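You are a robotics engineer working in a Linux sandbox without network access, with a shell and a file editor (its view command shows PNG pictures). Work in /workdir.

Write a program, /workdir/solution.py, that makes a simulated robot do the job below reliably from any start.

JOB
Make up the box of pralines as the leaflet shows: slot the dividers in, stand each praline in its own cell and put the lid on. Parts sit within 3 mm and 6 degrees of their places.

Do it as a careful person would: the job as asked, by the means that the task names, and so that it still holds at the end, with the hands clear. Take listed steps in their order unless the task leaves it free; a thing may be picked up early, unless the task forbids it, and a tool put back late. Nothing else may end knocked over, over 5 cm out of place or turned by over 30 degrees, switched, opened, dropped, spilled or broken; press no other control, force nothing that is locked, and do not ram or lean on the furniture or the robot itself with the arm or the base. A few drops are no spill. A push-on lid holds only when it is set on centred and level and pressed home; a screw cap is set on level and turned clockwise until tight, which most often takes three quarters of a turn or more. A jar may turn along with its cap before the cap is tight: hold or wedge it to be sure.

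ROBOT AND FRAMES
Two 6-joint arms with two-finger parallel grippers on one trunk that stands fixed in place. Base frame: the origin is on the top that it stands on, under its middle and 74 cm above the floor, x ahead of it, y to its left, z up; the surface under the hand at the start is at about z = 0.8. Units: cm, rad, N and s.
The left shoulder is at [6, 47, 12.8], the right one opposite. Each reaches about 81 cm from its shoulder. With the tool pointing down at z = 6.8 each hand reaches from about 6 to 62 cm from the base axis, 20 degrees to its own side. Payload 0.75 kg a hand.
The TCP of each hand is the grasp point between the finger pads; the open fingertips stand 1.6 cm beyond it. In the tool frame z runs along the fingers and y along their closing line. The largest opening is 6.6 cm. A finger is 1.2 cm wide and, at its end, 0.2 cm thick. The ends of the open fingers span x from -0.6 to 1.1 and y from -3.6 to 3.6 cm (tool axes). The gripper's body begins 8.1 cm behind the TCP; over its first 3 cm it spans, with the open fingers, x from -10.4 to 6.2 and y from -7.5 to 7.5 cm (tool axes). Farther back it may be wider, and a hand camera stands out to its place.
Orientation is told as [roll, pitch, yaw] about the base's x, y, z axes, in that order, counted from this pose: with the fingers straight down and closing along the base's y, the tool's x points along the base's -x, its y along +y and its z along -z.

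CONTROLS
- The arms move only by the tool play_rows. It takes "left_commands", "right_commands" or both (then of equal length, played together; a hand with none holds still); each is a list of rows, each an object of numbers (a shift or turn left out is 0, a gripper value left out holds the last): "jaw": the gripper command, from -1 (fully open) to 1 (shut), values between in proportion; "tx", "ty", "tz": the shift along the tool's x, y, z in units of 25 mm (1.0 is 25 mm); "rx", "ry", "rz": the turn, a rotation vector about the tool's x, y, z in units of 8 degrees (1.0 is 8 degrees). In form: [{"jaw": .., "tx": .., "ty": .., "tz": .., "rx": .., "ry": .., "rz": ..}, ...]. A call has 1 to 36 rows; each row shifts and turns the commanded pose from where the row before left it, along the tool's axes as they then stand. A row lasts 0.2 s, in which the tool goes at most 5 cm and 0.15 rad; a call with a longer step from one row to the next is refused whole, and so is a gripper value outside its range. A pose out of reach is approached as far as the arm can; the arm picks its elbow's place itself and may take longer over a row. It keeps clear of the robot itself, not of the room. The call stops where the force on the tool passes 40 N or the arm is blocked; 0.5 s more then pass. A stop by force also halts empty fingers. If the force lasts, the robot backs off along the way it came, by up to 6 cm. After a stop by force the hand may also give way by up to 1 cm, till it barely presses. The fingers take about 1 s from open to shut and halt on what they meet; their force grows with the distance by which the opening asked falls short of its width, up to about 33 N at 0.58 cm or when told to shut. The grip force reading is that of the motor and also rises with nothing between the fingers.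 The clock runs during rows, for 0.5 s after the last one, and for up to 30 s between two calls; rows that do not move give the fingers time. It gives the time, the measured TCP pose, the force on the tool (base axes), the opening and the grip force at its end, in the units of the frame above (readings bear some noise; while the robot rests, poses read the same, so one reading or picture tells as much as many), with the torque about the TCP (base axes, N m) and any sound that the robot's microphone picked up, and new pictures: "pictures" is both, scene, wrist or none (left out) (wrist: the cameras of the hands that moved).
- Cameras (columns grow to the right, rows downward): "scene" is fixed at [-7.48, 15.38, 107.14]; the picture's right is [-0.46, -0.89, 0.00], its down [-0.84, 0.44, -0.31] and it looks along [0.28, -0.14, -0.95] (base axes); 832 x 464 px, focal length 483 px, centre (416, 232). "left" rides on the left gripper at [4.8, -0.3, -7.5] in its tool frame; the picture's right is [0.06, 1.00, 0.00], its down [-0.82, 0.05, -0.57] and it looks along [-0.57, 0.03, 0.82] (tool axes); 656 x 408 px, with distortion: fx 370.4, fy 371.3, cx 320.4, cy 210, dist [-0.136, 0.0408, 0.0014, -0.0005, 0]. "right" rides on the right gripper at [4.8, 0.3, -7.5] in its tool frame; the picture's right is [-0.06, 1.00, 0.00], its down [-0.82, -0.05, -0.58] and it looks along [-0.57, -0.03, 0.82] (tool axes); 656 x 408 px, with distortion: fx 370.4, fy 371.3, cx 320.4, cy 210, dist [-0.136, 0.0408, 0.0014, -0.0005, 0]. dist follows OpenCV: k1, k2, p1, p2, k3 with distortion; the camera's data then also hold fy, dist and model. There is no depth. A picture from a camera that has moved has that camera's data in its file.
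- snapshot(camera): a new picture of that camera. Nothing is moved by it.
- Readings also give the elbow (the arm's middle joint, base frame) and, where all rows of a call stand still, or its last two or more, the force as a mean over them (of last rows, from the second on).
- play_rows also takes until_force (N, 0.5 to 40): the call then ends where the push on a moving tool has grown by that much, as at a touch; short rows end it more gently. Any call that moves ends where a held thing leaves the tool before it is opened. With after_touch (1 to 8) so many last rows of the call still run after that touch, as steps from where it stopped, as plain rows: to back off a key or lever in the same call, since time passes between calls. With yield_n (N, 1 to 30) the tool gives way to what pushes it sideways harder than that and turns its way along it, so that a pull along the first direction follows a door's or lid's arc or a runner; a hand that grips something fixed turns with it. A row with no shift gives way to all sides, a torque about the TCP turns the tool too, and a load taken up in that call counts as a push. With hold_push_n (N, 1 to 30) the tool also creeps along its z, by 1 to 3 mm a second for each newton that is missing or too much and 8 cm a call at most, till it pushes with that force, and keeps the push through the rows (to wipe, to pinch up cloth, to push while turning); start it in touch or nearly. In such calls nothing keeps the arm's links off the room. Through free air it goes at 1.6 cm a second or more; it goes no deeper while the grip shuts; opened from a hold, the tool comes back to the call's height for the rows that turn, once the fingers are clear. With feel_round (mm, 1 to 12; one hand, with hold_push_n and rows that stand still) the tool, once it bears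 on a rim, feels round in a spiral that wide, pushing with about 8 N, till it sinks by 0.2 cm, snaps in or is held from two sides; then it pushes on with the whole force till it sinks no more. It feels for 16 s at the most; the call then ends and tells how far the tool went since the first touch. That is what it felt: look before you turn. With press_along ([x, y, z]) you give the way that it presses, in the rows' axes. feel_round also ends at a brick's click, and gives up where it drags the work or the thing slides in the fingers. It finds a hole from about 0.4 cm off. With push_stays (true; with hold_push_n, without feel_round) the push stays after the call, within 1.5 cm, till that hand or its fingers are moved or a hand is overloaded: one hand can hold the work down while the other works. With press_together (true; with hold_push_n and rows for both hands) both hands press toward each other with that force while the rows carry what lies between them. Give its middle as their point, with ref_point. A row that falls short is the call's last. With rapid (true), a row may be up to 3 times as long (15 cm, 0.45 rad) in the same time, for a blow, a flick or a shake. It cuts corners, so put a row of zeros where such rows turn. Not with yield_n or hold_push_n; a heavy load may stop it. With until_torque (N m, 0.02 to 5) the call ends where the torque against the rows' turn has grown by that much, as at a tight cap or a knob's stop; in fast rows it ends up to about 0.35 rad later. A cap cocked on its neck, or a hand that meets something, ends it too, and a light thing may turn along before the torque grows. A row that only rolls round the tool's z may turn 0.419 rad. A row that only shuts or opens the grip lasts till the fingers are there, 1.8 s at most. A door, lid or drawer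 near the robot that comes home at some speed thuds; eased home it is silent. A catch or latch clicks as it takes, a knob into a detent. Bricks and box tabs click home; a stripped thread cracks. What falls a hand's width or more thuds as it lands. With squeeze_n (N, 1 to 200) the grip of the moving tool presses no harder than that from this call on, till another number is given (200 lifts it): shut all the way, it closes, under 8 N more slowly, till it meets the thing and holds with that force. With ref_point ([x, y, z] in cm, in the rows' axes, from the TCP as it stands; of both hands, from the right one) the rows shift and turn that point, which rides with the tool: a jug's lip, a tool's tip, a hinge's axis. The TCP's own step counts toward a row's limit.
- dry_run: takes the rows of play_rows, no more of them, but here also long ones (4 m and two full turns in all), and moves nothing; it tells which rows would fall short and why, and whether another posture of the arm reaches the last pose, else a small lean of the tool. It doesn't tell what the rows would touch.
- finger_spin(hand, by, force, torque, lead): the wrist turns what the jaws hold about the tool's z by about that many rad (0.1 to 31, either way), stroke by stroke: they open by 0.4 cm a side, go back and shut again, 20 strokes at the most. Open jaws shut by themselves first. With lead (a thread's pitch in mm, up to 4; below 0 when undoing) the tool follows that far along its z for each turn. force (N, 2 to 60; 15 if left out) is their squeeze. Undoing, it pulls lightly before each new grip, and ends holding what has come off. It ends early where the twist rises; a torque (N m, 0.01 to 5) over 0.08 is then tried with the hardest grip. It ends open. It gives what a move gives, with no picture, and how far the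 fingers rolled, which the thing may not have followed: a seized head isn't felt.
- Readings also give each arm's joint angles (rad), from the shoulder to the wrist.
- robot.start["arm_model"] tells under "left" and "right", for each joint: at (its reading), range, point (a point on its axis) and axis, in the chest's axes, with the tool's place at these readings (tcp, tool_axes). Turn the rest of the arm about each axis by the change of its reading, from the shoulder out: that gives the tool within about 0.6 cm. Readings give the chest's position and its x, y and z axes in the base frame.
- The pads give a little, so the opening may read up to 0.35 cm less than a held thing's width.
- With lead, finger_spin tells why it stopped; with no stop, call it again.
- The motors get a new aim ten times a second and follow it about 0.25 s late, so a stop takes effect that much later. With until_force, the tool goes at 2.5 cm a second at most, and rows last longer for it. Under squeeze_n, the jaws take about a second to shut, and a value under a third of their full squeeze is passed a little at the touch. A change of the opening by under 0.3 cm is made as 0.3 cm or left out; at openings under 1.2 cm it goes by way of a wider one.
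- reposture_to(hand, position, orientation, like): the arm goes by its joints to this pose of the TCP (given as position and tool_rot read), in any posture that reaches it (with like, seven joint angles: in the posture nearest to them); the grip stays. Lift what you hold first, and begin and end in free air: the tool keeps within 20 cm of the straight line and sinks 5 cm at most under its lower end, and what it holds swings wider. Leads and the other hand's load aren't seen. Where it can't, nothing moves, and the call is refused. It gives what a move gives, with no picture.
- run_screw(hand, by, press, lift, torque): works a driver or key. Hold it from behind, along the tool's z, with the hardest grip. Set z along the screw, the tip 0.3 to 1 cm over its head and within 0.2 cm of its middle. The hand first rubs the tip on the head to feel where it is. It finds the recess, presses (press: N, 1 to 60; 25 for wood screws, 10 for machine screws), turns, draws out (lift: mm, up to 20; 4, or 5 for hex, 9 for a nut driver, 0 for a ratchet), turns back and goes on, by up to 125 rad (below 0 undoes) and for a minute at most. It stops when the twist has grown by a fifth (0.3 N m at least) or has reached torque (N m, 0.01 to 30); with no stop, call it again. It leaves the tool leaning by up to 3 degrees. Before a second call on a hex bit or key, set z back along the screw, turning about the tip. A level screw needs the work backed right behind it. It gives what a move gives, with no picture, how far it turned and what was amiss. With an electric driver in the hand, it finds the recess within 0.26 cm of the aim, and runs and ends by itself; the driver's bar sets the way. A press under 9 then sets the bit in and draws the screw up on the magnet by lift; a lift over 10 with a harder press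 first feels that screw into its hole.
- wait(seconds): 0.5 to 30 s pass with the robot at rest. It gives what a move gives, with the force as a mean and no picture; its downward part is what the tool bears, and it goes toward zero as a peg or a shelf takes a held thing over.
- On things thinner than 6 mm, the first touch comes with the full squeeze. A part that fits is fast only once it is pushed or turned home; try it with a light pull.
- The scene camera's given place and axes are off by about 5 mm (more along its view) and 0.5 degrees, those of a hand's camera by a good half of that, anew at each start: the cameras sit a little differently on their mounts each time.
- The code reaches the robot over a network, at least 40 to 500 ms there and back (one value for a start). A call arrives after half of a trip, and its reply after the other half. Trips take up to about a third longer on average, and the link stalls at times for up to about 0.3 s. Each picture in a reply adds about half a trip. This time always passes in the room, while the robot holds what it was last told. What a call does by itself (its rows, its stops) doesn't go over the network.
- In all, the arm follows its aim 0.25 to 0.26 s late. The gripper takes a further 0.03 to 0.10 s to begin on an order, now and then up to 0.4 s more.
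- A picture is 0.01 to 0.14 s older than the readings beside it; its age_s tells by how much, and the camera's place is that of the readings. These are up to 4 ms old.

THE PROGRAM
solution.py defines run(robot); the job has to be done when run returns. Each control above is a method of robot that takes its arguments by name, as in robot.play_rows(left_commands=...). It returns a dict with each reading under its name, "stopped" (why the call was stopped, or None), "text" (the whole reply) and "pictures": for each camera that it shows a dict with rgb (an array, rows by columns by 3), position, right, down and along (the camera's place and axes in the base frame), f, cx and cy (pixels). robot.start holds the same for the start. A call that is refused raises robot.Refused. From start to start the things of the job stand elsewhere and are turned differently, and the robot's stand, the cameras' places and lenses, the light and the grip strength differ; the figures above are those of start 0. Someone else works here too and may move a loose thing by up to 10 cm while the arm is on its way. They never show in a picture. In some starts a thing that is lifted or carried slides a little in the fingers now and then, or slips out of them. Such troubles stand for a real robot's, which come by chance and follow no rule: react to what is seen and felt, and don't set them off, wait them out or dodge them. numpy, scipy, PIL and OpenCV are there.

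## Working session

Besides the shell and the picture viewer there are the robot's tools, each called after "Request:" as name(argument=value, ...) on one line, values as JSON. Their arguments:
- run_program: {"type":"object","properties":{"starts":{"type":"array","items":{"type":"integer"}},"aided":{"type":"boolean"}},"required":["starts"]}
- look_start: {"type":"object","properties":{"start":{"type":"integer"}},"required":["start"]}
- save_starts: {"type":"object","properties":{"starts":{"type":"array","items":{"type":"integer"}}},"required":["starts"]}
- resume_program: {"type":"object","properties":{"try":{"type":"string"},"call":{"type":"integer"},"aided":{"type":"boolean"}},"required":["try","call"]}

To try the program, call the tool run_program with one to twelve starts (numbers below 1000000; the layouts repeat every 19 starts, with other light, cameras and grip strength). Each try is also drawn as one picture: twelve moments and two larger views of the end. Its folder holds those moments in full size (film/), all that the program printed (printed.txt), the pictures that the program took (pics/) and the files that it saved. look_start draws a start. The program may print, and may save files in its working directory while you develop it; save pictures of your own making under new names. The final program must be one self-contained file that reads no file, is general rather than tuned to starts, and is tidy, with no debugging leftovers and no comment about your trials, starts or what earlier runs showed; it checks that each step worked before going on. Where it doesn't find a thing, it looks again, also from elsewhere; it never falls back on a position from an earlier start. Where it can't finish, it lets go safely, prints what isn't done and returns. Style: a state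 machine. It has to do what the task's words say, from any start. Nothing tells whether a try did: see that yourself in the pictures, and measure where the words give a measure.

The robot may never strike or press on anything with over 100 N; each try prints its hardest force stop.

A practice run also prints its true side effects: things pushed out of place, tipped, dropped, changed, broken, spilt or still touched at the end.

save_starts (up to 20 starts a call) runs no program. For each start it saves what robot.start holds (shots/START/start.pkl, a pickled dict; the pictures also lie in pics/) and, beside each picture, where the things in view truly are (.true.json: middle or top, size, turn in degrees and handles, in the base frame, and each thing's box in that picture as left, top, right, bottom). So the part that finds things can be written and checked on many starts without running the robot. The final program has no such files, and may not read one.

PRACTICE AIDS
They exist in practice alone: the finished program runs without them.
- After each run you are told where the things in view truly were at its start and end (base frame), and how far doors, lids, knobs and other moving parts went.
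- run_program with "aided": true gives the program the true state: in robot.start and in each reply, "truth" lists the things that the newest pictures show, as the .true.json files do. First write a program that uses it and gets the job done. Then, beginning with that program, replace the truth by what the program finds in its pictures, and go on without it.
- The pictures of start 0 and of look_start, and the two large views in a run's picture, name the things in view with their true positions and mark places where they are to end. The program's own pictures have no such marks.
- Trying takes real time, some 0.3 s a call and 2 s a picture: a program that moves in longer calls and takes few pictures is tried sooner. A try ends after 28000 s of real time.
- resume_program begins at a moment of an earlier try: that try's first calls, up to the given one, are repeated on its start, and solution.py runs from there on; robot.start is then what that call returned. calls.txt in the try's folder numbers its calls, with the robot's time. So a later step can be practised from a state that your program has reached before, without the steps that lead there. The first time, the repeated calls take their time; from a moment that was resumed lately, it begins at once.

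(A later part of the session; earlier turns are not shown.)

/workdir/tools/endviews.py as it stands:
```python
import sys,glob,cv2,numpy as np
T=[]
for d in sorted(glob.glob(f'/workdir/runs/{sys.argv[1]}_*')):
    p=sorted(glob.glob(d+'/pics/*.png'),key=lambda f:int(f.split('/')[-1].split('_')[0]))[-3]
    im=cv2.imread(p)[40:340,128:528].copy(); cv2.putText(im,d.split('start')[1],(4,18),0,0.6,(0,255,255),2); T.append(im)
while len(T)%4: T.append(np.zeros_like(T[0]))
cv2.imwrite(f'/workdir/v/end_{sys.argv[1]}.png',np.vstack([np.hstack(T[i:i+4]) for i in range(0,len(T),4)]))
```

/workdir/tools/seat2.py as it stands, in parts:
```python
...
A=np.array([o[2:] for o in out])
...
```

View /workdir/v/end_072.png

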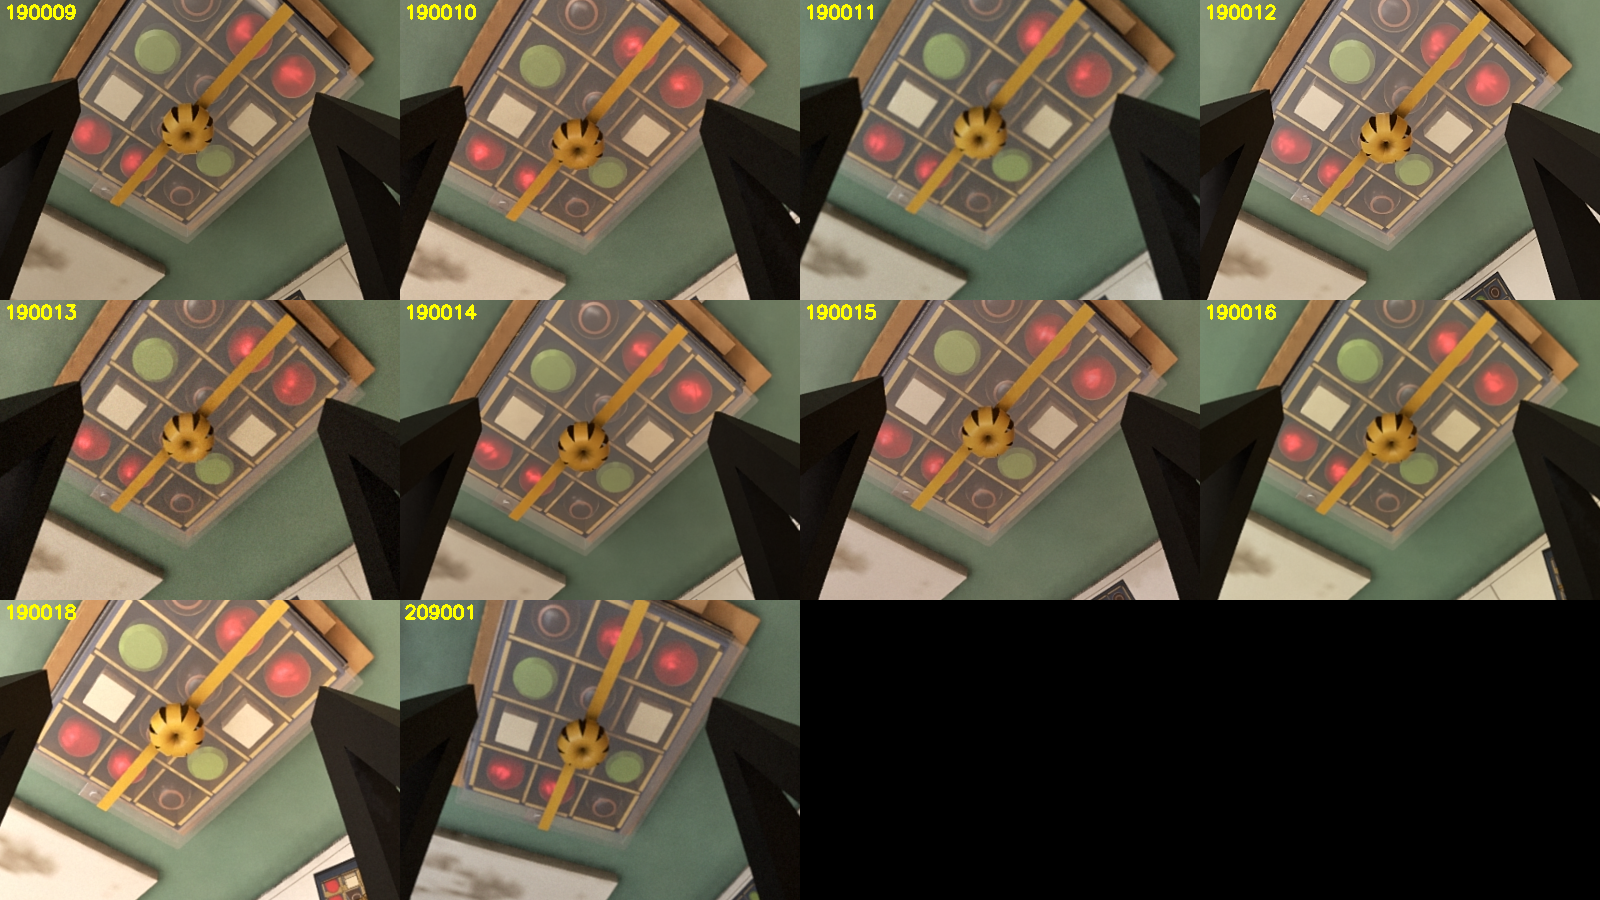

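Request:
run_program(starts=[209000,228001,209002,209003,209004,209005,209006,209007,209008,209017])

```text
start 209000: the program ran to its end; ended at 1263 s after 555 calls; force stops 0; side effects: none; picture: runs/073_start209000/film.png
truly, at the start (base frame, cm): long divider middle [20.9, 31.0, 1.7], turned -90.0 degrees; long divider middle [23.7, 31.0, 1.7], turned -90.0 degrees; short divider middle [26.5, 31.0, 1.7], turned -90.0 degrees; short divider middle [29.3, 31.0, 1.7], turned -90.0 degrees; short divider middle [32.1, 31.0, 1.7], turned -90.0 degrees; dark praline middle [13.5, -9.5, 1.2], turned 8.0 degrees; dark praline middle [36.5, -27.0, 2.6], turned -129.0 degrees; dark praline middle [39.9, -42.5, 1.2], turned -64.0 degrees; dark praline middle [16.5, -14.7, 1.2], turned -20.0 degrees; cherry praline middle [19.0, -22.3, 1.3], turned -70.0 degrees; cherry praline middle [48.6, 0.2, 1.3], turned -151.0 degrees; cherry praline middle [16.0, -0.1, 1.3], turned 27.0 degrees; cherry praline middle [35.2, -36.3, 2.7], turned 89.0 degrees; pistachio praline middle [17.4, 9.4, 1.2], turned -39.0 degrees; pistachio praline middle [14.3, -31.7, 1.2], turned 60.0 degrees; layered praline middle [25.1, -23.9, 2.6], turned -87.0 degrees
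truly, at the end (base frame, cm): long divider middle [33.0, 5.0, 2.1], turned -90.0 degrees; long divider middle [29.0, 5.0, 2.1], turned -90.0 degrees; short divider middle [31.0, 1.0, 2.1], turned 0.0 degrees; short divider middle [31.0, 5.0, 2.1], turned 0.0 degrees; short divider middle [31.0, 9.0, 2.1], turned 0.0 degrees; dark praline middle [27.0, 11.0, 2.4], turned -37.0 degrees; dark praline middle [31.1, 7.0, 2.4], turned -114.0 degrees; dark praline middle [35.2, -1.0, 2.4], turned -21.0 degrees; dark praline middle [31.0, 3.0, 2.4], turned -46.0 degrees; cherry praline middle [27.0, -1.1, 2.5], turned -26.0 degrees; cherry praline middle [31.0, -1.1, 2.5], turned -151.0 degrees; cherry praline middle [35.0, 11.2, 2.5], turned 61.0 degrees; cherry praline middle [30.9, 11.1, 2.5], turned 120.0 degrees; pistachio praline middle [27.0, 6.9, 2.4], turned -11.0 degrees; pistachio praline middle [35.1, 2.9, 2.4], turned -44.0 degrees; layered praline middle [35.0, 7.1, 2.4], turned -90.0 degrees
Setback: the divider did not go into its slots
Setback: the dark praline has moved
The box is made up.

start 228001: the program ran to its end; ended at 1690 s after 721 calls; force stops 0; side effects: none; picture: runs/073_start228001/film.png
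truly, at the start (base frame, cm): long divider middle [10.9, 26.0, 1.7], turned -90.0 degrees; long divider middle [13.7, 26.0, 1.7], turned -90.0 degrees; short divider middle [16.5, 26.0, 1.7], turned -90.0 degrees; short divider middle [19.3, 26.0, 1.7], turned -90.0 degrees; short divider middle [22.1, 26.0, 1.7], turned -90.0 degrees; dark praline middle [36.3, -1.3, 1.2], turned -9.0 degrees; dark praline middle [6.1, -9.8, 1.2], turned 120.0 degrees; dark praline middle [24.8, -22.0, 2.6], turned 162.0 degrees; dark praline middle [35.2, -40.3, 1.2], turned -82.0 degrees; cherry praline middle [17.0, -34.1, 2.7], turned -167.0 degrees; cherry praline middle [39.0, -7.0, 1.3], turned -176.0 degrees; cherry praline middle [9.2, -28.2, 1.3], turned -84.0 degrees; cherry praline middle [33.6, -17.7, 1.3], turned 120.0 degrees; pistachio praline middle [39.1, -23.4, 1.2], turned 131.0 degrees; pistachio praline middle [6.8, -16.7, 1.2], turned 10.0 degrees; layered praline middle [1.8, -23.1, 1.2], turned -84.0 degrees
truly, at the end (base frame, cm): long divider middle [23.0, -0.1, 2.1], turned -90.0 degrees; long divider middle [19.0, -0.1, 2.1], turned -90.0 degrees; short divider middle [21.0, -4.0, 2.1], turned 0.0 degrees; short divider middle [21.0, 0.0, 2.1], turned 0.0 degrees; short divider middle [21.0, 3.9, 2.1], turned 0.0 degrees; dark praline middle [17.0, 5.8, 2.4], turned 9.0 degrees; dark praline middle [21.0, 1.9, 2.4], turned -150.0 degrees; dark praline middle [25.1, -6.1, 2.4], turned 159.0 degrees; dark praline middle [21.2, -2.0, 2.4], turned -55.0 degrees; cherry praline middle [21.0, -6.1, 2.5], turned -179.0 degrees; cherry praline middle [25.0, 5.9, 2.5], turned -130.0 degrees; cherry praline middle [17.0, -6.1, 2.5], turned 155.0 degrees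; cherry praline middle [20.9, 5.9, 2.5], turned 68.0 degrees; pistachio praline middle [25.1, -2.1, 2.4], turned 98.0 degrees; pistachio praline middle [17.1, 2.0, 2.4], turned 124.0 degrees; layered praline middle [25.1, 2.0, 2.4], turned 180.0 degrees
Setback: the dark praline is not where it was
The box is made up.

start 209002: the program ran to its end; ended at 1393 s after 609 calls; force stops 0; side effects: none; picture: runs/073_start209002/film.png
truly, at the start (base frame, cm): long divider middle [20.9, 36.0, 1.7], turned -90.0 degrees; long divider middle [23.7, 36.0, 1.7], turned -90.0 degrees; short divider middle [26.5, 36.0, 1.7], turned -90.0 degrees; short divider middle [29.3, 36.0, 1.7], turned -90.0 degrees; short divider middle [32.1, 36.0, 1.7], turned -90.0 degrees; dark praline middle [42.7, -35.0, 1.2], turned 162.0 degrees; dark praline middle [43.4, -9.4, 1.2], turned 29.0 degrees; dark praline middle [35.5, -26.6, 2.6], turned 141.0 degrees; cherry praline middle [35.4, -14.7, 2.7], turned 142.0 degrees; cherry praline middle [19.2, -9.7, 1.3], turned -171.0 degrees; cherry praline middle [12.3, -5.3, 1.3], turned 55.0 degrees; cherry praline middle [12.5, -17.6, 1.3], turned -17.0 degrees; pistachio praline middle [32.0, -6.8, 2.6], turned 147.0 degrees; pistachio praline middle [18.9, -21.5, 1.2], turned 102.0 degrees; layered praline middle [43.9, -2.4, 1.2], turned 8.0 degrees; layered praline middle [31.9, -37.8, 1.2], turned 93.0 degrees
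truly, at the end (base frame, cm): long divider middle [33.1, 10.0, 2.1], turned -90.0 degrees; long divider middle [29.1, 10.0, 2.1], turned -90.0 degrees; short divider middle [31.1, 6.0, 2.1], turned 0.0 degrees; short divider middle [31.0, 10.0, 2.1], turned 0.0 degrees; short divider middle [31.1, 14.0, 2.1], turned 0.0 degrees; dark praline middle [27.1, 16.0, 2.4], turned -152.0 degrees; dark praline middle [35.2, 3.9, 2.4], turned -168.0 degrees; dark praline middle [31.1, 11.9, 2.4], turned 80.0 degrees; dark praline middle [31.2, 8.0, 2.4], turned 151.0 degrees; cherry praline middle [31.2, 3.9, 2.5], turned 140.0 degrees; cherry praline middle [27.1, 4.0, 2.5], turned -126.0 degrees; cherry praline middle [30.9, 16.1, 2.5], turned 10.0 degrees; cherry praline middle [35.0, 16.0, 2.5], turned -18.0 degrees; pistachio praline middle [27.1, 11.9, 2.4], turned 163.0 degrees; pistachio praline middle [35.0, 8.1, 2.4], turned 131.0 degrees; layered praline middle [35.1, 11.8, 2.4], turned 0.0 degrees
Setback: a layered praline is out of reach
Setback: a layered praline is out of reach
Setback: the layered praline is not where it was
Setback: the layered praline is not where it was
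The box is made up.

start 209003: the program ran to its end; ended at 1595 s after 652 calls; force stops 0; side effects: none; picture: runs/073_start209003/film.png
truly, at the start (base frame, cm): long divider middle [20.9, 36.0, 1.7], turned -90.0 degrees; long divider middle [23.7, 36.0, 1.7], turned -90.0 degrees; short divider middle [26.5, 36.0, 1.7], turned -90.0 degrees; short divider middle [29.3, 36.0, 1.7], turned -90.0 degrees; short divider middle [32.1, 36.0, 1.7], turned -90.0 degrees; dark praline middle [18.4, -32.8, 1.2], turned 53.0 degrees; dark praline middle [25.8, -16.4, 2.6], turned 127.0 degrees; dark praline middle [12.0, -15.6, 1.2], turned 64.0 degrees; dark praline middle [49.0, -9.1, 1.2], turned 111.0 degrees; cherry praline middle [47.6, -2.4, 1.3], turned 109.0 degrees; cherry praline middle [32.1, -3.9, 1.3], turned -52.0 degrees; cherry praline middle [42.5, -7.6, 1.5], turned -132.0 degrees; cherry praline middle [31.0, -26.0, 2.7], turned -56.0 degrees; pistachio praline middle [41.6, 14.6, 1.2], turned -95.0 degrees; pistachio praline middle [18.5, -27.1, 1.2], turned -56.0 degrees; layered praline middle [18.9, 2.7, 1.2], turned -28.0 degrees
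truly, at the end (base frame, cm): long divider middle [33.0, 9.9, 2.1], turned -90.0 degrees; long divider middle [29.0, 9.9, 2.1], turned -90.0 degrees; short divider middle [31.0, 6.0, 2.1], turned 0.0 degrees; short divider middle [31.0, 9.9, 2.1], turned 0.0 degrees; short divider middle [31.0, 13.9, 2.1], turned 0.0 degrees; dark praline middle [35.0, 3.9, 2.4], turned 24.0 degrees; dark praline middle [31.1, 8.0, 2.4], turned 136.0 degrees; dark praline middle [27.0, 15.9, 2.4], turned 115.0 degrees; dark praline middle [30.9, 11.9, 2.4], turned -177.0 degrees; cherry praline middle [31.0, 3.9, 2.5], turned 110.0 degrees; cherry praline middle [31.0, 15.9, 2.5], turned -23.0 degrees; cherry praline middle [34.9, 16.0, 2.5], turned -60.0 degrees; cherry praline middle [26.8, 3.8, 2.5], turned -55.0 degrees; pistachio praline middle [27.0, 11.9, 2.4], turned -132.0 degrees; pistachio praline middle [35.1, 8.0, 2.4], turned -31.0 degrees; layered praline middle [35.1, 11.7, 2.4], turned 0.0 degrees
Setback: the right arm was stopped: stopped in row 4 (right hand): the held thing left the tool; the commanded pose is now the measured one
Setback: the dark praline slipped out of the fingers
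Setback: the layered praline is not where it was
Setback: the layered praline is not where it was
The box is made up.

start 209004: the program ran to its end; ended at 1328 s after 540 calls; force stops 0; side effects: none; picture: runs/073_start209004/film.png
truly, at the start (base frame, cm): long divider middle [15.9, 31.0, 1.7], turned -90.0 degrees; long divider middle [18.7, 31.0, 1.7], turned -90.0 degrees; short divider middle [21.5, 31.0, 1.7], turned -90.0 degrees; short divider middle [24.3, 31.0, 1.7], turned -90.0 degrees; short divider middle [27.1, 31.0, 1.7], turned -90.0 degrees; dark praline middle [7.9, 9.6, 1.2], turned -117.0 degrees; dark praline middle [29.0, -15.0, 2.6], turned 153.0 degrees; dark praline middle [6.1, -11.7, 1.2], turned -50.0 degrees; dark praline middle [21.9, -18.4, 2.6], turned 150.0 degrees; cherry praline middle [43.8, -25.0, 1.3], turned -77.0 degrees; cherry praline middle [38.2, 3.3, 1.3], turned 161.0 degrees; cherry praline middle [23.9, -41.5, 1.3], turned 25.0 degrees; cherry praline middle [9.5, -18.7, 1.3], turned -147.0 degrees; pistachio praline middle [13.4, 2.9, 1.2], turned 33.0 degrees; pistachio praline middle [37.4, 10.0, 1.2], turned -142.0 degrees; layered praline middle [27.7, -9.1, 1.2], turned 113.0 degrees
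truly, at the end (base frame, cm): long divider middle [28.0, 4.9, 2.1], turned -90.0 degrees; long divider middle [23.9, 4.9, 2.1], turned -90.0 degrees; short divider middle [26.0, 1.0, 2.1], turned 0.0 degrees; short divider middle [25.9, 5.0, 2.1], turned 0.0 degrees; short divider middle [25.9, 8.9, 2.1], turned 0.0 degrees; dark praline middle [21.9, 10.9, 2.4], turned -122.0 degrees; dark praline middle [29.9, -1.0, 2.4], turned 138.0 degrees; dark praline middle [25.9, 7.0, 2.4], turned -34.0 degrees; dark praline middle [25.9, 3.0, 2.4], turned 105.0 degrees; cherry praline middle [25.9, -1.1, 2.5], turned 8.0 degrees; cherry praline middle [29.9, 10.9, 2.5], turned 161.0 degrees; cherry praline middle [22.0, -1.1, 2.5], turned 119.0 degrees; cherry praline middle [25.9, 10.9, 2.5], turned 171.0 degrees; pistachio praline middle [22.0, 6.9, 2.4], turned 62.0 degrees; pistachio praline middle [30.1, 2.9, 2.4], turned -162.0 degrees; layered praline middle [21.9, 3.0, 2.4], turned 180.0 degrees
The box is made up.

start 209005: the program ran to its end; ended at 1273 s after 570 calls; force stops 0; side effects: none; picture: runs/073_start209005/film.png
truly, at the start (base frame, cm): long divider middle [20.9, 21.0, 1.7], turned -90.0 degrees; long divider middle [23.7, 21.0, 1.7], turned -90.0 degrees; short divider middle [26.5, 21.0, 1.7], turned -90.0 degrees; short divider middle [29.3, 21.0, 1.7], turned -90.0 degrees; short divider middle [32.1, 21.0, 1.7], turned -90.0 degrees; dark praline middle [33.0, -33.9, 2.6], turned 144.0 degrees; dark praline middle [49.4, -21.5, 1.2], turned 129.0 degrees; dark praline middle [38.7, -50.4, 1.2], turned -10.0 degrees; dark praline middle [43.7, -24.3, 1.2], turned 51.0 degrees; cherry praline middle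 [45.7, -43.5, 1.3], turned -121.0 degrees; cherry praline middle [26.3, -49.3, 1.3], turned 65.0 degrees; cherry praline middle [26.7, -28.8, 2.7], turned 169.0 degrees; cherry praline middle [34.1, -26.1, 2.7], turned 69.0 degrees; pistachio praline middle [18.1, -28.9, 1.2], turned -99.0 degrees; pistachio praline middle [50.3, -10.5, 1.2], turned 175.0 degrees; layered praline middle [32.7, -52.0, 1.2], turned 80.0 degrees
truly, at the end (base frame, cm): long divider middle [33.0, -5.1, 2.1], turned -90.0 degrees; long divider middle [29.0, -5.1, 2.1], turned -90.0 degrees; short divider middle [31.0, -9.0, 2.1], turned 0.0 degrees; short divider middle [30.9, -5.0, 2.1], turned 0.0 degrees; short divider middle [30.9, -1.0, 2.1], turned 0.0 degrees; dark praline middle [30.9, -7.1, 2.4], turned 156.0 degrees; dark praline middle [31.0, -3.0, 2.4], turned 176.0 degrees; dark praline middle [35.0, -11.1, 2.4], turned 45.0 degrees; dark praline middle [26.9, 1.0, 2.4], turned 82.0 degrees; cherry praline middle [26.9, -11.2, 2.5], turned -77.0 degrees; cherry praline middle [34.9, 1.0, 2.5], turned 172.0 degrees; cherry praline middle [31.0, -11.1, 2.5], turned 169.0 degrees; cherry praline middle [30.9, 1.0, 2.5], turned 86.0 degrees; pistachio praline middle [35.0, -7.0, 2.4], turned -81.0 degrees; pistachio praline middle [26.8, -3.0, 2.4], turned -138.0 degrees; layered praline middle [26.9, -7.0, 2.4], turned 180.0 degrees
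Setback: the divider did not go into its slots
Setback: the divider did not go into its slots
The box is made up.

start 209006: the program ran to its end; ended at 1387 s after 563 calls; force stops 0; side effects: none; picture: runs/073_start209006/film.png
truly, at the start (base frame, cm): long divider middle [10.9, 26.0, 1.7], turned -90.0 degrees; long divider middle [13.7, 26.0, 1.7], turned -90.0 degrees; short divider middle [16.5, 26.0, 1.7], turned -90.0 degrees; short divider middle [19.3, 26.0, 1.7], turned -90.0 degrees; short divider middle [22.1, 26.0, 1.7], turned -90.0 degrees; dark praline middle [35.9, 2.3, 1.2], turned -173.0 degrees; dark praline middle [7.4, -10.9, 1.2], turned -153.0 degrees; dark praline middle [17.4, -15.1, 1.4], turned 0.0 degrees; cherry praline middle [24.3, -47.8, 1.3], turned 55.0 degrees; cherry praline middle [32.4, -40.7, 1.3], turned -16.0 degrees; cherry praline middle [39.3, -21.3, 1.3], turned 105.0 degrees; cherry praline middle [25.4, -28.9, 2.7], turned 44.0 degrees; pistachio praline middle [30.3, -13.8, 1.2], turned 119.0 degrees; pistachio praline middle [33.3, -25.8, 1.4], turned 90.0 degrees; layered praline middle [17.9, -31.1, 2.6], turned 165.0 degrees; layered praline middle [20.8, -21.3, 2.6], turned 154.0 degrees
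truly, at the end (base frame, cm): long divider middle [23.1, 0.0, 2.1], turned -90.0 degrees; long divider middle [19.1, 0.0, 2.1], turned -90.0 degrees; short divider middle [21.1, -4.0, 2.1], turned 0.0 degrees; short divider middle [21.1, 0.0, 2.1], turned 0.0 degrees; short divider middle [21.1, 4.0, 2.1], turned 0.0 degrees; dark praline middle [17.2, 5.9, 2.4], turned 158.0 degrees; dark praline middle [25.1, -5.9, 2.4], turned -22.0 degrees; dark praline middle [21.1, -2.1, 2.4], turned -150.0 degrees; dark praline middle [21.2, 1.9, 2.4], turned 30.0 degrees; cherry praline middle [21.1, 5.9, 2.5], turned 99.0 degrees; cherry praline middle [25.1, 6.1, 2.5], turned 30.0 degrees; cherry praline middle [17.1, -6.1, 2.5], turned 150.0 degrees; cherry praline middle [21.1, -6.2, 2.5], turned 47.0 degrees; pistachio praline middle [25.1, -1.9, 2.4], turned 60.0 degrees; pistachio praline middle [17.2, 2.1, 2.4], turned -176.0 degrees; layered praline middle [17.2, -2.0, 2.4], turned 180.0 degrees
The box is made up.

start 209007: the program ran to its end; ended at 1525 s after 607 calls; force stops 0; side effects: none; picture: runs/073_start209007/film.png
truly, at the start (base frame, cm): long divider middle [20.9, 36.0, 1.7], turned -90.0 degrees; long divider middle [23.7, 36.0, 1.7], turned -90.0 degrees; short divider middle [26.5, 36.0, 1.7], turned -90.0 degrees; short divider middle [29.3, 36.0, 1.7], turned -90.0 degrees; short divider middle [32.1, 36.0, 1.7], turned -90.0 degrees; dark praline middle [42.6, -7.5, 1.7], turned 79.0 degrees; dark praline middle [28.8, -15.9, 2.6], turned 122.0 degrees; dark praline middle [18.7, -15.2, 1.2], turned 120.0 degrees; dark praline middle [48.1, -9.1, 1.2], turned 143.0 degrees; cherry praline middle [49.4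, -17.0, 1.3], turned 123.0 degrees; cherry praline middle [44.6, -27.0, 1.3], turned -25.0 degrees; cherry praline middle [21.6, -9.6, 2.7], turned -12.0 degrees; cherry praline middle [36.9, -23.0, 2.7], turned 177.0 degrees; pistachio praline middle [43.3, -1.9, 1.2], turned 38.0 degrees; pistachio praline middle [36.9, -15.4, 2.6], turned -105.0 degrees; layered praline middle [42.3, 8.5, 1.2], turned -166.0 degrees
truly, at the end (base frame, cm): long divider middle [33.0, 9.9, 2.1], turned -90.0 degrees; long divider middle [29.0, 9.9, 2.1], turned -90.0 degrees; short divider middle [31.0, 6.0, 2.1], turned 0.0 degrees; short divider middle [31.0, 10.0, 2.1], turned 0.0 degrees; short divider middle [31.0, 13.9, 2.1], turned 0.0 degrees; dark praline middle [27.1, 15.9, 2.4], turned 179.0 degrees; dark praline middle [35.1, 4.0, 2.4], turned 118.0 degrees; dark praline middle [31.0, 11.8, 2.4], turned 147.0 degrees; dark praline middle [31.0, 7.9, 2.4], turned 127.0 degrees; cherry praline middle [31.0, 15.9, 2.5], turned -149.0 degrees; cherry praline middle [35.0, 15.8, 2.5], turned 61.0 degrees; cherry praline middle [27.0, 3.8, 2.5], turned -16.0 degrees; cherry praline middle [31.1, 3.8, 2.5], turned -171.0 degrees; pistachio praline middle [27.0, 11.8, 2.4], turned 40.0 degrees; pistachio praline middle [35.2, 7.9, 2.4], turned -107.0 degrees; layered praline middle [34.9, 11.9, 2.4], turned -180.0 degrees
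The box is made up.

start 209008: the program ran to its end; ended at 1732 s after 671 calls; force stops 0; side effects: none; picture: runs/073_start209008/film.png
truly, at the start (base frame, cm): long divider middle [20.9, 36.0, 1.7], turned -90.0 degrees; long divider middle [23.7, 36.0, 1.7], turned -90.0 degrees; short divider middle [26.5, 36.0, 1.7], turned -90.0 degrees; short divider middle [29.3, 36.0, 1.7], turned -90.0 degrees; short divider middle [32.1, 36.0, 1.7], turned -90.0 degrees; dark praline middle [43.7, -29.3, 1.2], turned 152.0 degrees; dark praline middle [42.0, 5.1, 1.2], turned -66.0 degrees; dark praline middle [15.4, -30.4, 1.2], turned 120.0 degrees; dark praline middle [14.7, -12.5, 1.2], turned -47.0 degrees; cherry praline middle [46.4, -1.3, 1.3], turned -169.0 degrees; cherry praline middle [34.8, -21.6, 2.7], turned -37.0 degrees; cherry praline middle [20.1, -2.9, 1.3], turned 114.0 degrees; cherry praline middle [42.8, -6.2, 1.3], turned -27.0 degrees; pistachio praline middle [42.4, -13.0, 1.2], turned 174.0 degrees; pistachio praline middle [23.2, -24.3, 2.6], turned -108.0 degrees; layered praline middle [29.6, -18.7, 2.6], turned -93.0 degrees
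truly, at the end (base frame, cm): long divider middle [33.0, 9.9, 2.1], turned -90.0 degrees; long divider middle [29.0, 9.9, 2.1], turned -90.0 degrees; short divider middle [31.0, 6.0, 2.1], turned 0.0 degrees; short divider middle [30.9, 10.0, 2.1], turned 0.0 degrees; short divider middle [30.9, 14.0, 2.1], turned 0.0 degrees; dark praline middle [31.1, 8.0, 2.4], turned -165.0 degrees; dark praline middle [31.0, 11.8, 2.4], turned -96.0 degrees; dark praline middle [35.1, 3.9, 2.4], turned 73.0 degrees; dark praline middle [27.0, 15.9, 2.4], turned -1.0 degrees; cherry praline middle [35.0, 15.9, 2.5], turned -123.0 degrees; cherry praline middle [27.1, 3.9, 2.5], turned -37.0 degrees; cherry praline middle [30.9, 16.0, 2.5], turned 149.0 degrees; cherry praline middle [30.9, 3.9, 2.5], turned 1.0 degrees; pistachio praline middle [27.1, 11.9, 2.4], turned -173.0 degrees; pistachio praline middle [35.1, 7.9, 2.4], turned -124.0 degrees; layered praline middle [34.9, 11.9, 2.4], turned -180.0 degrees
The box is made up.

start 209017: the program ran to its end; ended at 1391 s after 579 calls; force stops 0; side effects: none; picture: runs/073_start209017/film.png
truly, at the start (base frame, cm): long divider middle [20.9, 21.0, 1.7], turned -90.0 degrees; long divider middle [23.7, 21.0, 1.7], turned -90.0 degrees; short divider middle [26.5, 21.0, 1.7], turned -90.0 degrees; short divider middle [29.3, 21.0, 1.7], turned -90.0 degrees; short divider middle [32.1, 21.0, 1.7], turned -90.0 degrees; dark praline middle [19.0, -22.2, 1.2], turned 19.0 degrees; dark praline middle [34.8, -48.7, 1.2], turned 77.0 degrees; dark praline middle [43.3, -50.9, 1.2], turned -57.0 degrees; dark praline middle [46.1, -42.0, 1.2], turned 8.0 degrees; cherry praline middle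 [11.8, -21.4, 1.3], turned -111.0 degrees; cherry praline middle [42.2, -18.4, 1.3], turned 144.0 degrees; cherry praline middle [23.9, -51.5, 1.3], turned -30.0 degrees; cherry praline middle [40.9, -40.5, 2.7], turned 50.0 degrees; pistachio praline middle [18.1, -35.3, 1.2], turned 41.0 degrees; pistachio praline middle [19.5, -15.4, 1.2], turned -32.0 degrees; layered praline middle [34.5, -30.1, 2.6], turned 103.0 degrees
truly, at the end (base frame, cm): long divider middle [33.0, -5.0, 2.1], turned -90.0 degrees; long divider middle [29.1, -5.0, 2.1], turned -90.0 degrees; short divider middle [31.0, -9.0, 2.1], turned 0.0 degrees; short divider middle [31.0, -5.0, 2.1], turned 0.0 degrees; short divider middle [31.0, -1.0, 2.1], turned 0.0 degrees; dark praline middle [27.1, 1.0, 2.4], turned 65.0 degrees; dark praline middle [31.2, -3.0, 2.4], turned -164.0 degrees; dark praline middle [35.2, -11.1, 2.4], turned -1.0 degrees; dark praline middle [31.1, -7.1, 2.4], turned 54.0 degrees; cherry praline middle [27.0, -11.1, 2.5], turned -139.0 degrees; cherry praline middle [31.1, -11.2, 2.5], turned 173.0 degrees; cherry praline middle [31.1, 1.0, 2.5], turned 31.0 degrees; cherry praline middle [35.0, 1.0, 2.5], turned 82.0 degrees; pistachio praline middle [27.0, -2.8, 2.4], turned 16.0 degrees; pistachio praline middle [35.1, -7.0, 2.4], turned -45.0 degrees; layered praline middle [27.1, -6.9, 2.4], turned 180.0 degrees
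Setback: the pistachio praline has moved
Setback: the pistachio praline is not where it was
Setback: the layered praline is not where it was
The box is made up.
```

```bash
cd /workdir && python tools/endviews.py 073 && cat > tools/truth7273.py <<'E'
import numpy as np
D="""
209001 22.9 -0.1 19.0 -0.1 20.9 -4.1 20.9 -0.1 20.9 4.0 17.0 5.8 21.0 2.0 25.0 -6.1 21.0 -2.0 17.0 -6.1 21.1 -6.2 25.0 5.9 21.1 6.0 25.0 -2.1 17.0 2.0 25.0 1.9
190009 33.0 10.1 29.0 10.1 31.0 6.1 31.0 10.0 31.0 14.0 27.1 15.9 31.0 8.1 31.0 12.0 35.0 4.0 31.1 16.1 31.0 4.0 35.1 16.0 26.9 3.9 27.1 12.0 35.1 8.1 35.0 12.0
190010 33.0 9.9 29.0 9.9 31.0 6.0 31.0 9.9 31.0 13.9 31.0 11.8 26.9 15.9 35.0 4.0 31.0 7.9 34.9 15.8 30.9 15.9 30.9 3.8 27.0 3.8 34.9 8.0 26.9 11.8 35.0 12.0
190011 32.9 9.9 28.9 9.9 31.0 5.9 31.0 9.9 31.0 13.9 31.0 11.9 35.0 3.9 27.0 15.9 31.0 7.9 35.0 16.0 31.0 3.8 30.9 16.0 26.9 3.8 27.1 11.7 35.0 8.0 34.9 11.8
190012 33.0 9.9 28.9 9.9 31.0 6.0 30.9 9.9 30.9 13.9 35.1 4.0 27.1 15.9 31.1 12.0 31.1 8.0 26.9 3.9 30.9 3.9 30.9 15.9 34.9 15.9 35.0 8.0 26.9 11.9 34.8 11.9
190013 33.0 9.9 29.0 9.9 31.0 6.0 31.0 10.0 31.0 13.9 27.0 16.0 31.1 8.0 31.0 11.9 35.1 4.0 34.9 16.1 31.2 15.9 26.8 3.8 30.9 3.8 35.0 8.0 26.9 11.8 35.1 11.8
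190014 33.0 9.9 29.0 9.9 31.0 6.0 31.0 10.0 31.0 13.9 35.0 4.0 26.9 16.0 31.1 12.0 31.1 8.1 30.9 16.0 26.9 3.9 35.0 16.0 30.9 3.9 26.9 11.8 35.1 8.0 26.9 7.9
190015 33.0 9.9 29.0 9.9 31.0 5.9 31.0 10.0 31.0 14.0 31.1 11.8 31.0 8.0 27.1 15.9 35.1 4.0 35.0 15.9 30.9 15.9 31.0 3.9 27.0 3.8 27.0 12.0 35.0 8.0 35.0 11.8
190016 33.0 10.0 29.0 10.0 31.0 6.0 31.0 9.9 31.0 13.9 31.0 11.9 35.1 4.0 31.1 8.0 26.9 15.9 31.0 3.9 35.0 15.9 30.9 16.0 27.0 4.0 27.0 11.9 35.0 7.9 27.0 8.0
190018 33.0 10.0 29.0 10.0 31.0 6.0 31.0 10.0 31.0 14.0 31.1 12.1 31.0 8.0 27.0 16.0 34.9 4.0 27.0 4.0 30.9 4.0 30.9 16.0 35.0 16.0 26.9 12.0 35.0 8.1 35.1 12.0
209000 33.0 5.0 29.0 5.0 31.0 1.0 31.0 5.0 31.0 9.0 27.0 11.0 31.1 7.0 35.2 -1.0 31.0 3.0 27.0 -1.1 31.0 -1.1 35.0 11.2 30.9 11.1 27.0 6.9 35.1 2.9 35.0 7.1
228001 23.0 -0.1 19.0 -0.1 21.0 -4.0 21.0 0.0 21.0 3.9 17.0 5.8 21.0 1.9 25.1 -6.1 21.2 -2.0 21.0 -6.1 25.0 5.9 17.0 -6.1 20.9 5.9 25.1 -2.1 17.1 2.0 25.1 2.0
209002 33.1 10.0 29.1 10.0 31.1 6.0 31.0 10.0 31.1 14.0 27.1 16.0 35.2 3.9 31.1 11.9 31.2 8.0 31.2 3.9 27.1 4.0 30.9 16.1 35.0 16.0 27.1 11.9 35.0 8.1 35.1 11.8
209003 33.0 9.9 29.0 9.9 31.0 6.0 31.0 9.9 31.0 13.9 35.0 3.9 31.1 8.0 27.0 15.9 30.9 11.9 31.0 3.9 31.0 15.9 34.9 16.0 26.8 3.8 27.0 11.9 35.1 8.0 35.1 11.7
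209004 28.0 4.9 23.9 4.9 26.0 1.0 25.9 5.0 25.9 8.9 21.9 10.9 29.9 -1.0 25.9 7.0 25.9 3.0 25.9 -1.1 29.9 10.9 22.0 -1.1 25.9 10.9 22.0 6.9 30.1 2.9 21.9 3.0
209005 33.0 -5.1 29.0 -5.1 31.0 -9.0 30.9 -5.0 30.9 -1.0 30.9 -7.1 31.0 -3.0 35.0 -11.1 26.9 1.0 26.9 -11.2 34.9 1.0 31.0 -11.1 30.9 1.0 35.0 -7.0 26.8 -3.0 26.9 -7.0
209006 23.1 0.0 19.1 0.0 21.1 -4.0 21.1 0.0 21.1 4.0 17.2 5.9 25.1 -5.9 21.1 -2.1 21.2 1.9 21.1 5.9 25.1 6.1 17.1 -6.1 21.1 -6.2 25.1 -1.9 17.2 2.1 17.2 -2.0
209007 33.0 9.9 29.0 9.9 31.0 6.0 31.0 10.0 31.0 13.9 27.1 15.9 35.1 4.0 31.0 11.8 31.0 7.9 31.0 15.9 35.0 15.8 27.0 3.8 31.1 3.8 27.0 11.8 35.2 7.9 34.9 11.9
209008 33.0 9.9 29.0 9.9 31.0 6.0 30.9 10.0 30.9 14.0 31.1 8.0 31.0 11.8 35.1 3.9 27.0 15.9 35.0 15.9 27.1 3.9 30.9 16.0 30.9 3.9 27.1 11.9 35.1 7.9 34.9 11.9
209017 33.0 -5.0 29.1 -5.0 31.0 -9.0 31.0 -5.0 31.0 -1.0 27.1 1.0 31.2 -3.0 35.2 -11.1 31.1 -7.1 27.0 -11.1 31.1 -11.2 31.1 1.0 35.0 1.0 27.0 -2.8 35.1 -7.0 27.1 -6.9"""
R={};A=[]
for l in D.strip().split('\n'):
    n,*v=l.split(); P=np.array(v,float).reshape(-1,2); b=P[:5].mean(0)
    for p in P[5:]-b:
        c=(4*round(p[0]/4),4*round((p[1]-2)/4)+2); R.setdefault(c,[]).append(10*(p-c)); A.append((round(10*np.hypot(*(p-c)),1),n,c))
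for c in sorted(R): o=np.array(R[c]); print(c,len(o),o.mean(0).round(2),o.std(0).round(2))
print(sorted(A)[-8:], np.median([a[0] for a in A]), len(A))
E
python tools/truth7273.py
```

```text
(-4, -6) 20 [-0.24 -0.78] [0.8  0.58]
(-4, -2) 6 [-0.03  0.33] [0.72 0.44]
(-4, 2) 20 [ 0.06 -0.33] [0.86 0.97]
(-4, 6) 20 [ 0.21 -0.33] [0.74 0.59]
(0, -6) 20 [ 0.01 -0.83] [0.75 0.56]
(0, -2) 20 [0.56 0.22] [0.69 0.63]
(0, 2) 20 [ 0.46 -0.28] [0.67 0.79]
(0, 6) 20 [-0.29  0.12] [0.97 0.56]
(4, -6) 20 [0.66 0.07] [0.76 0.61]
(4, -2) 20 [0.56 0.27] [0.74 0.64]
(4, 2) 14 [ 0.1  -0.54] [0.77 0.95]
(4, 6) 20 [-0.14  0.07] [0.54 0.86]
[(np.float64(2.1), '209017', (4, -6)), (np.float64(2.1), '228001', (0, -2)), (np.float64(2.2), '209001', (0, -6)), (np.float64(2.2), '209017', (0, -6)), (np.float64(2.3), '209003', (-4, -6)), (np.float64(2.4), '190011', (-4, 2)), (np.float64(2.4), '190013', (-4, -6)), (np.float64(2.4), '209003', (4, 2))] 1.0 220
```

View /workdir/v/end_073.png

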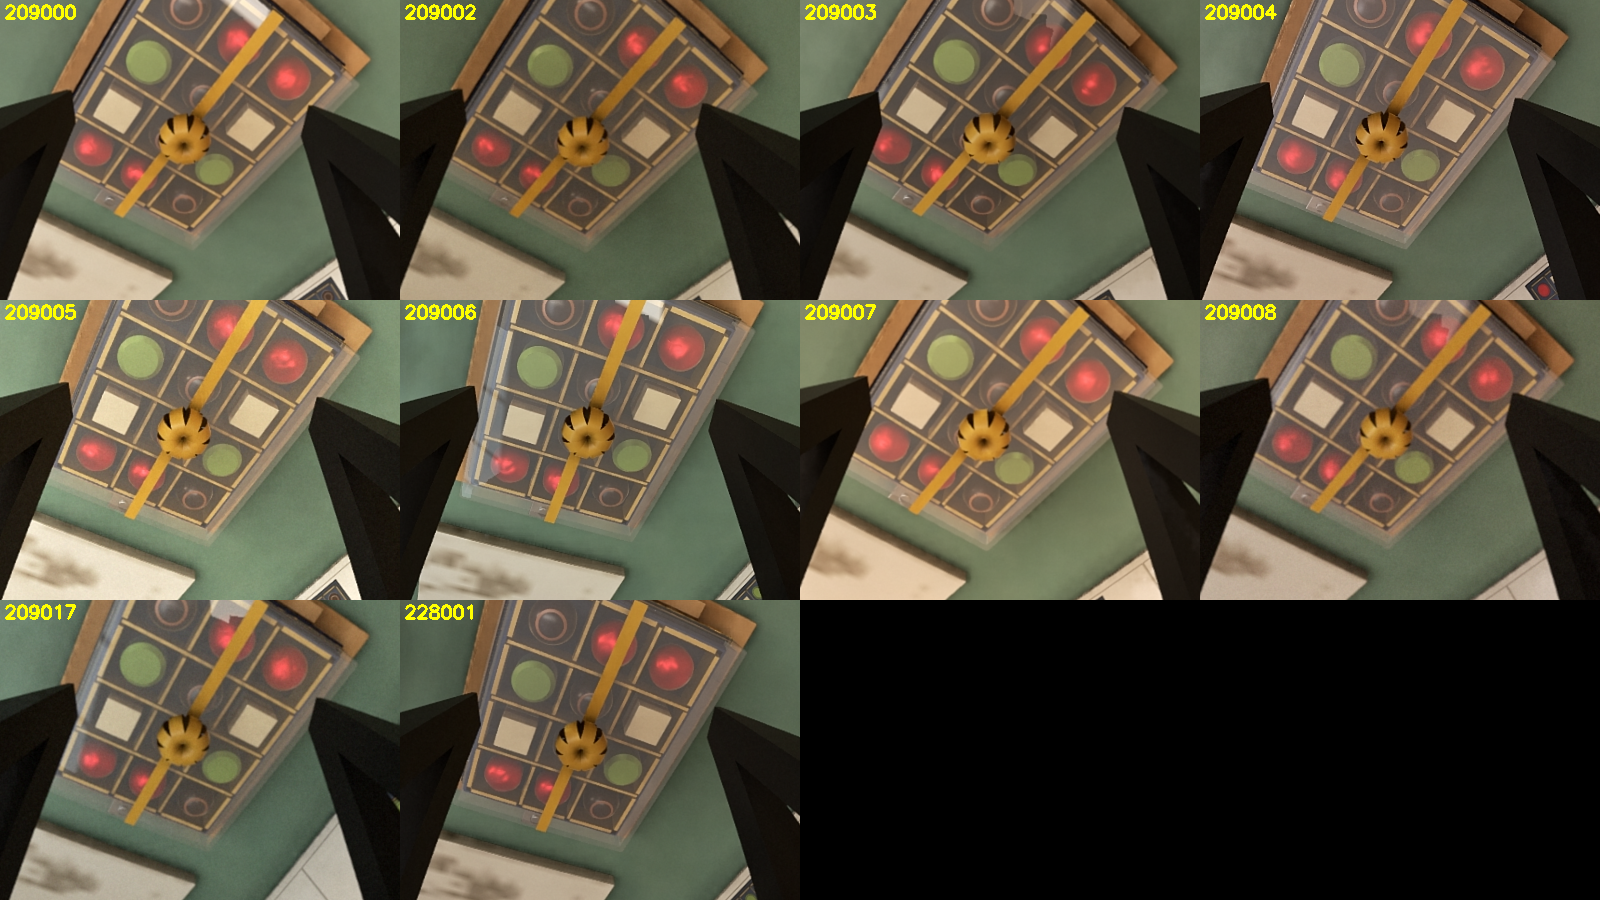

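```bash
cd /workdir && cmp solution.py runs/073_start209017/solution.py && cmp solution.py runs/072_start190009/solution.py && echo same && wc -l solution.py && sed -n 1,32p solution.py && echo ---- && grep -nEi "open\(|pickle|truth|debug|#D|note\(|todo|start [0-9]|earlier run|layout|imwrite|sleep|print\(" solution.py; cat runs/07[23]_*/printed.txt | sed 's/row [0-9]*/row N/' | cut -c1-110 | sort | uniq -c | sort -rn; grep -l "slipped\|left the tool" runs/07[23]_*/printed.txt; grep -l "did not go into" runs/07[23]_*/printed.txt
```

```text
same
2092 solution.py
"""Make up a box of pralines: slot the dividers in, fill the cells and put the lid on.

Lengths are in cm and angles in rad. A pose is a 4 x 4 matrix in the base frame.
"""
from dataclasses import dataclass
from itertools import product

import cv2
import numpy as np
from scipy.ndimage import map_coordinates
from scipy.optimize import least_squares
from scipy.spatial.transform import Rotation


class Setback(Exception):
    """A step did not work. The job goes on from the given state, or else tries the same one again."""

    def __init__(self, reason, state=None):
        super().__init__(reason)
        self.state = state


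# ---------------------------------------------------------------- geometry

UP = np.array([0.0, 0.0, 1.0])
POINTING_DOWN = np.diag([-1.0, 1.0, -1.0, 1.0])


def shift(x=0.0, y=0.0, z=0.0):
    pose = np.eye(4)
    pose[:3, 3] = x, y, z
    return pose
----
1219:    def is_open(self, place):
1295:            return self.is_open(blob.place)
1512:        print("Setback:", setback)
2050:                print(setback)
2056:        print("Not done: " + "; ".join(missing) if missing else "The box is made up.")
     20 The box is made up.
      6 Setback: the layered praline is not where it was
      4 Setback: the divider did not go into its slots
      3 Setback: the cherry praline is not where it was
      2 Setback: the right arm was stopped: stopped in row N (right hand): the held thing left the tool; the commanded
      2 Setback: the dark praline slipped out of the fingers
      2 Setback: the dark praline is not where it was
      2 Setback: a layered praline is out of reach
      1 Setback: the pistachio praline is not where it was
      1 Setback: the pistachio praline has moved
      1 Setback: the lid has slid in the fingers
      1 Setback: the left arm was stopped: stopped in row N (left hand): the held thing left the tool; the commanded p
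      1 Setback: the fingers do not hold the lid
      1 Setback: the dark praline has moved
      1 Setback: the cherry praline has moved
runs/072_start190011/printed.txt
runs/072_start190012/printed.txt
runs/073_start209003/printed.txt
runs/072_start190009/printed.txt
runs/073_start209000/printed.txt
runs/073_start209005/printed.txt
```

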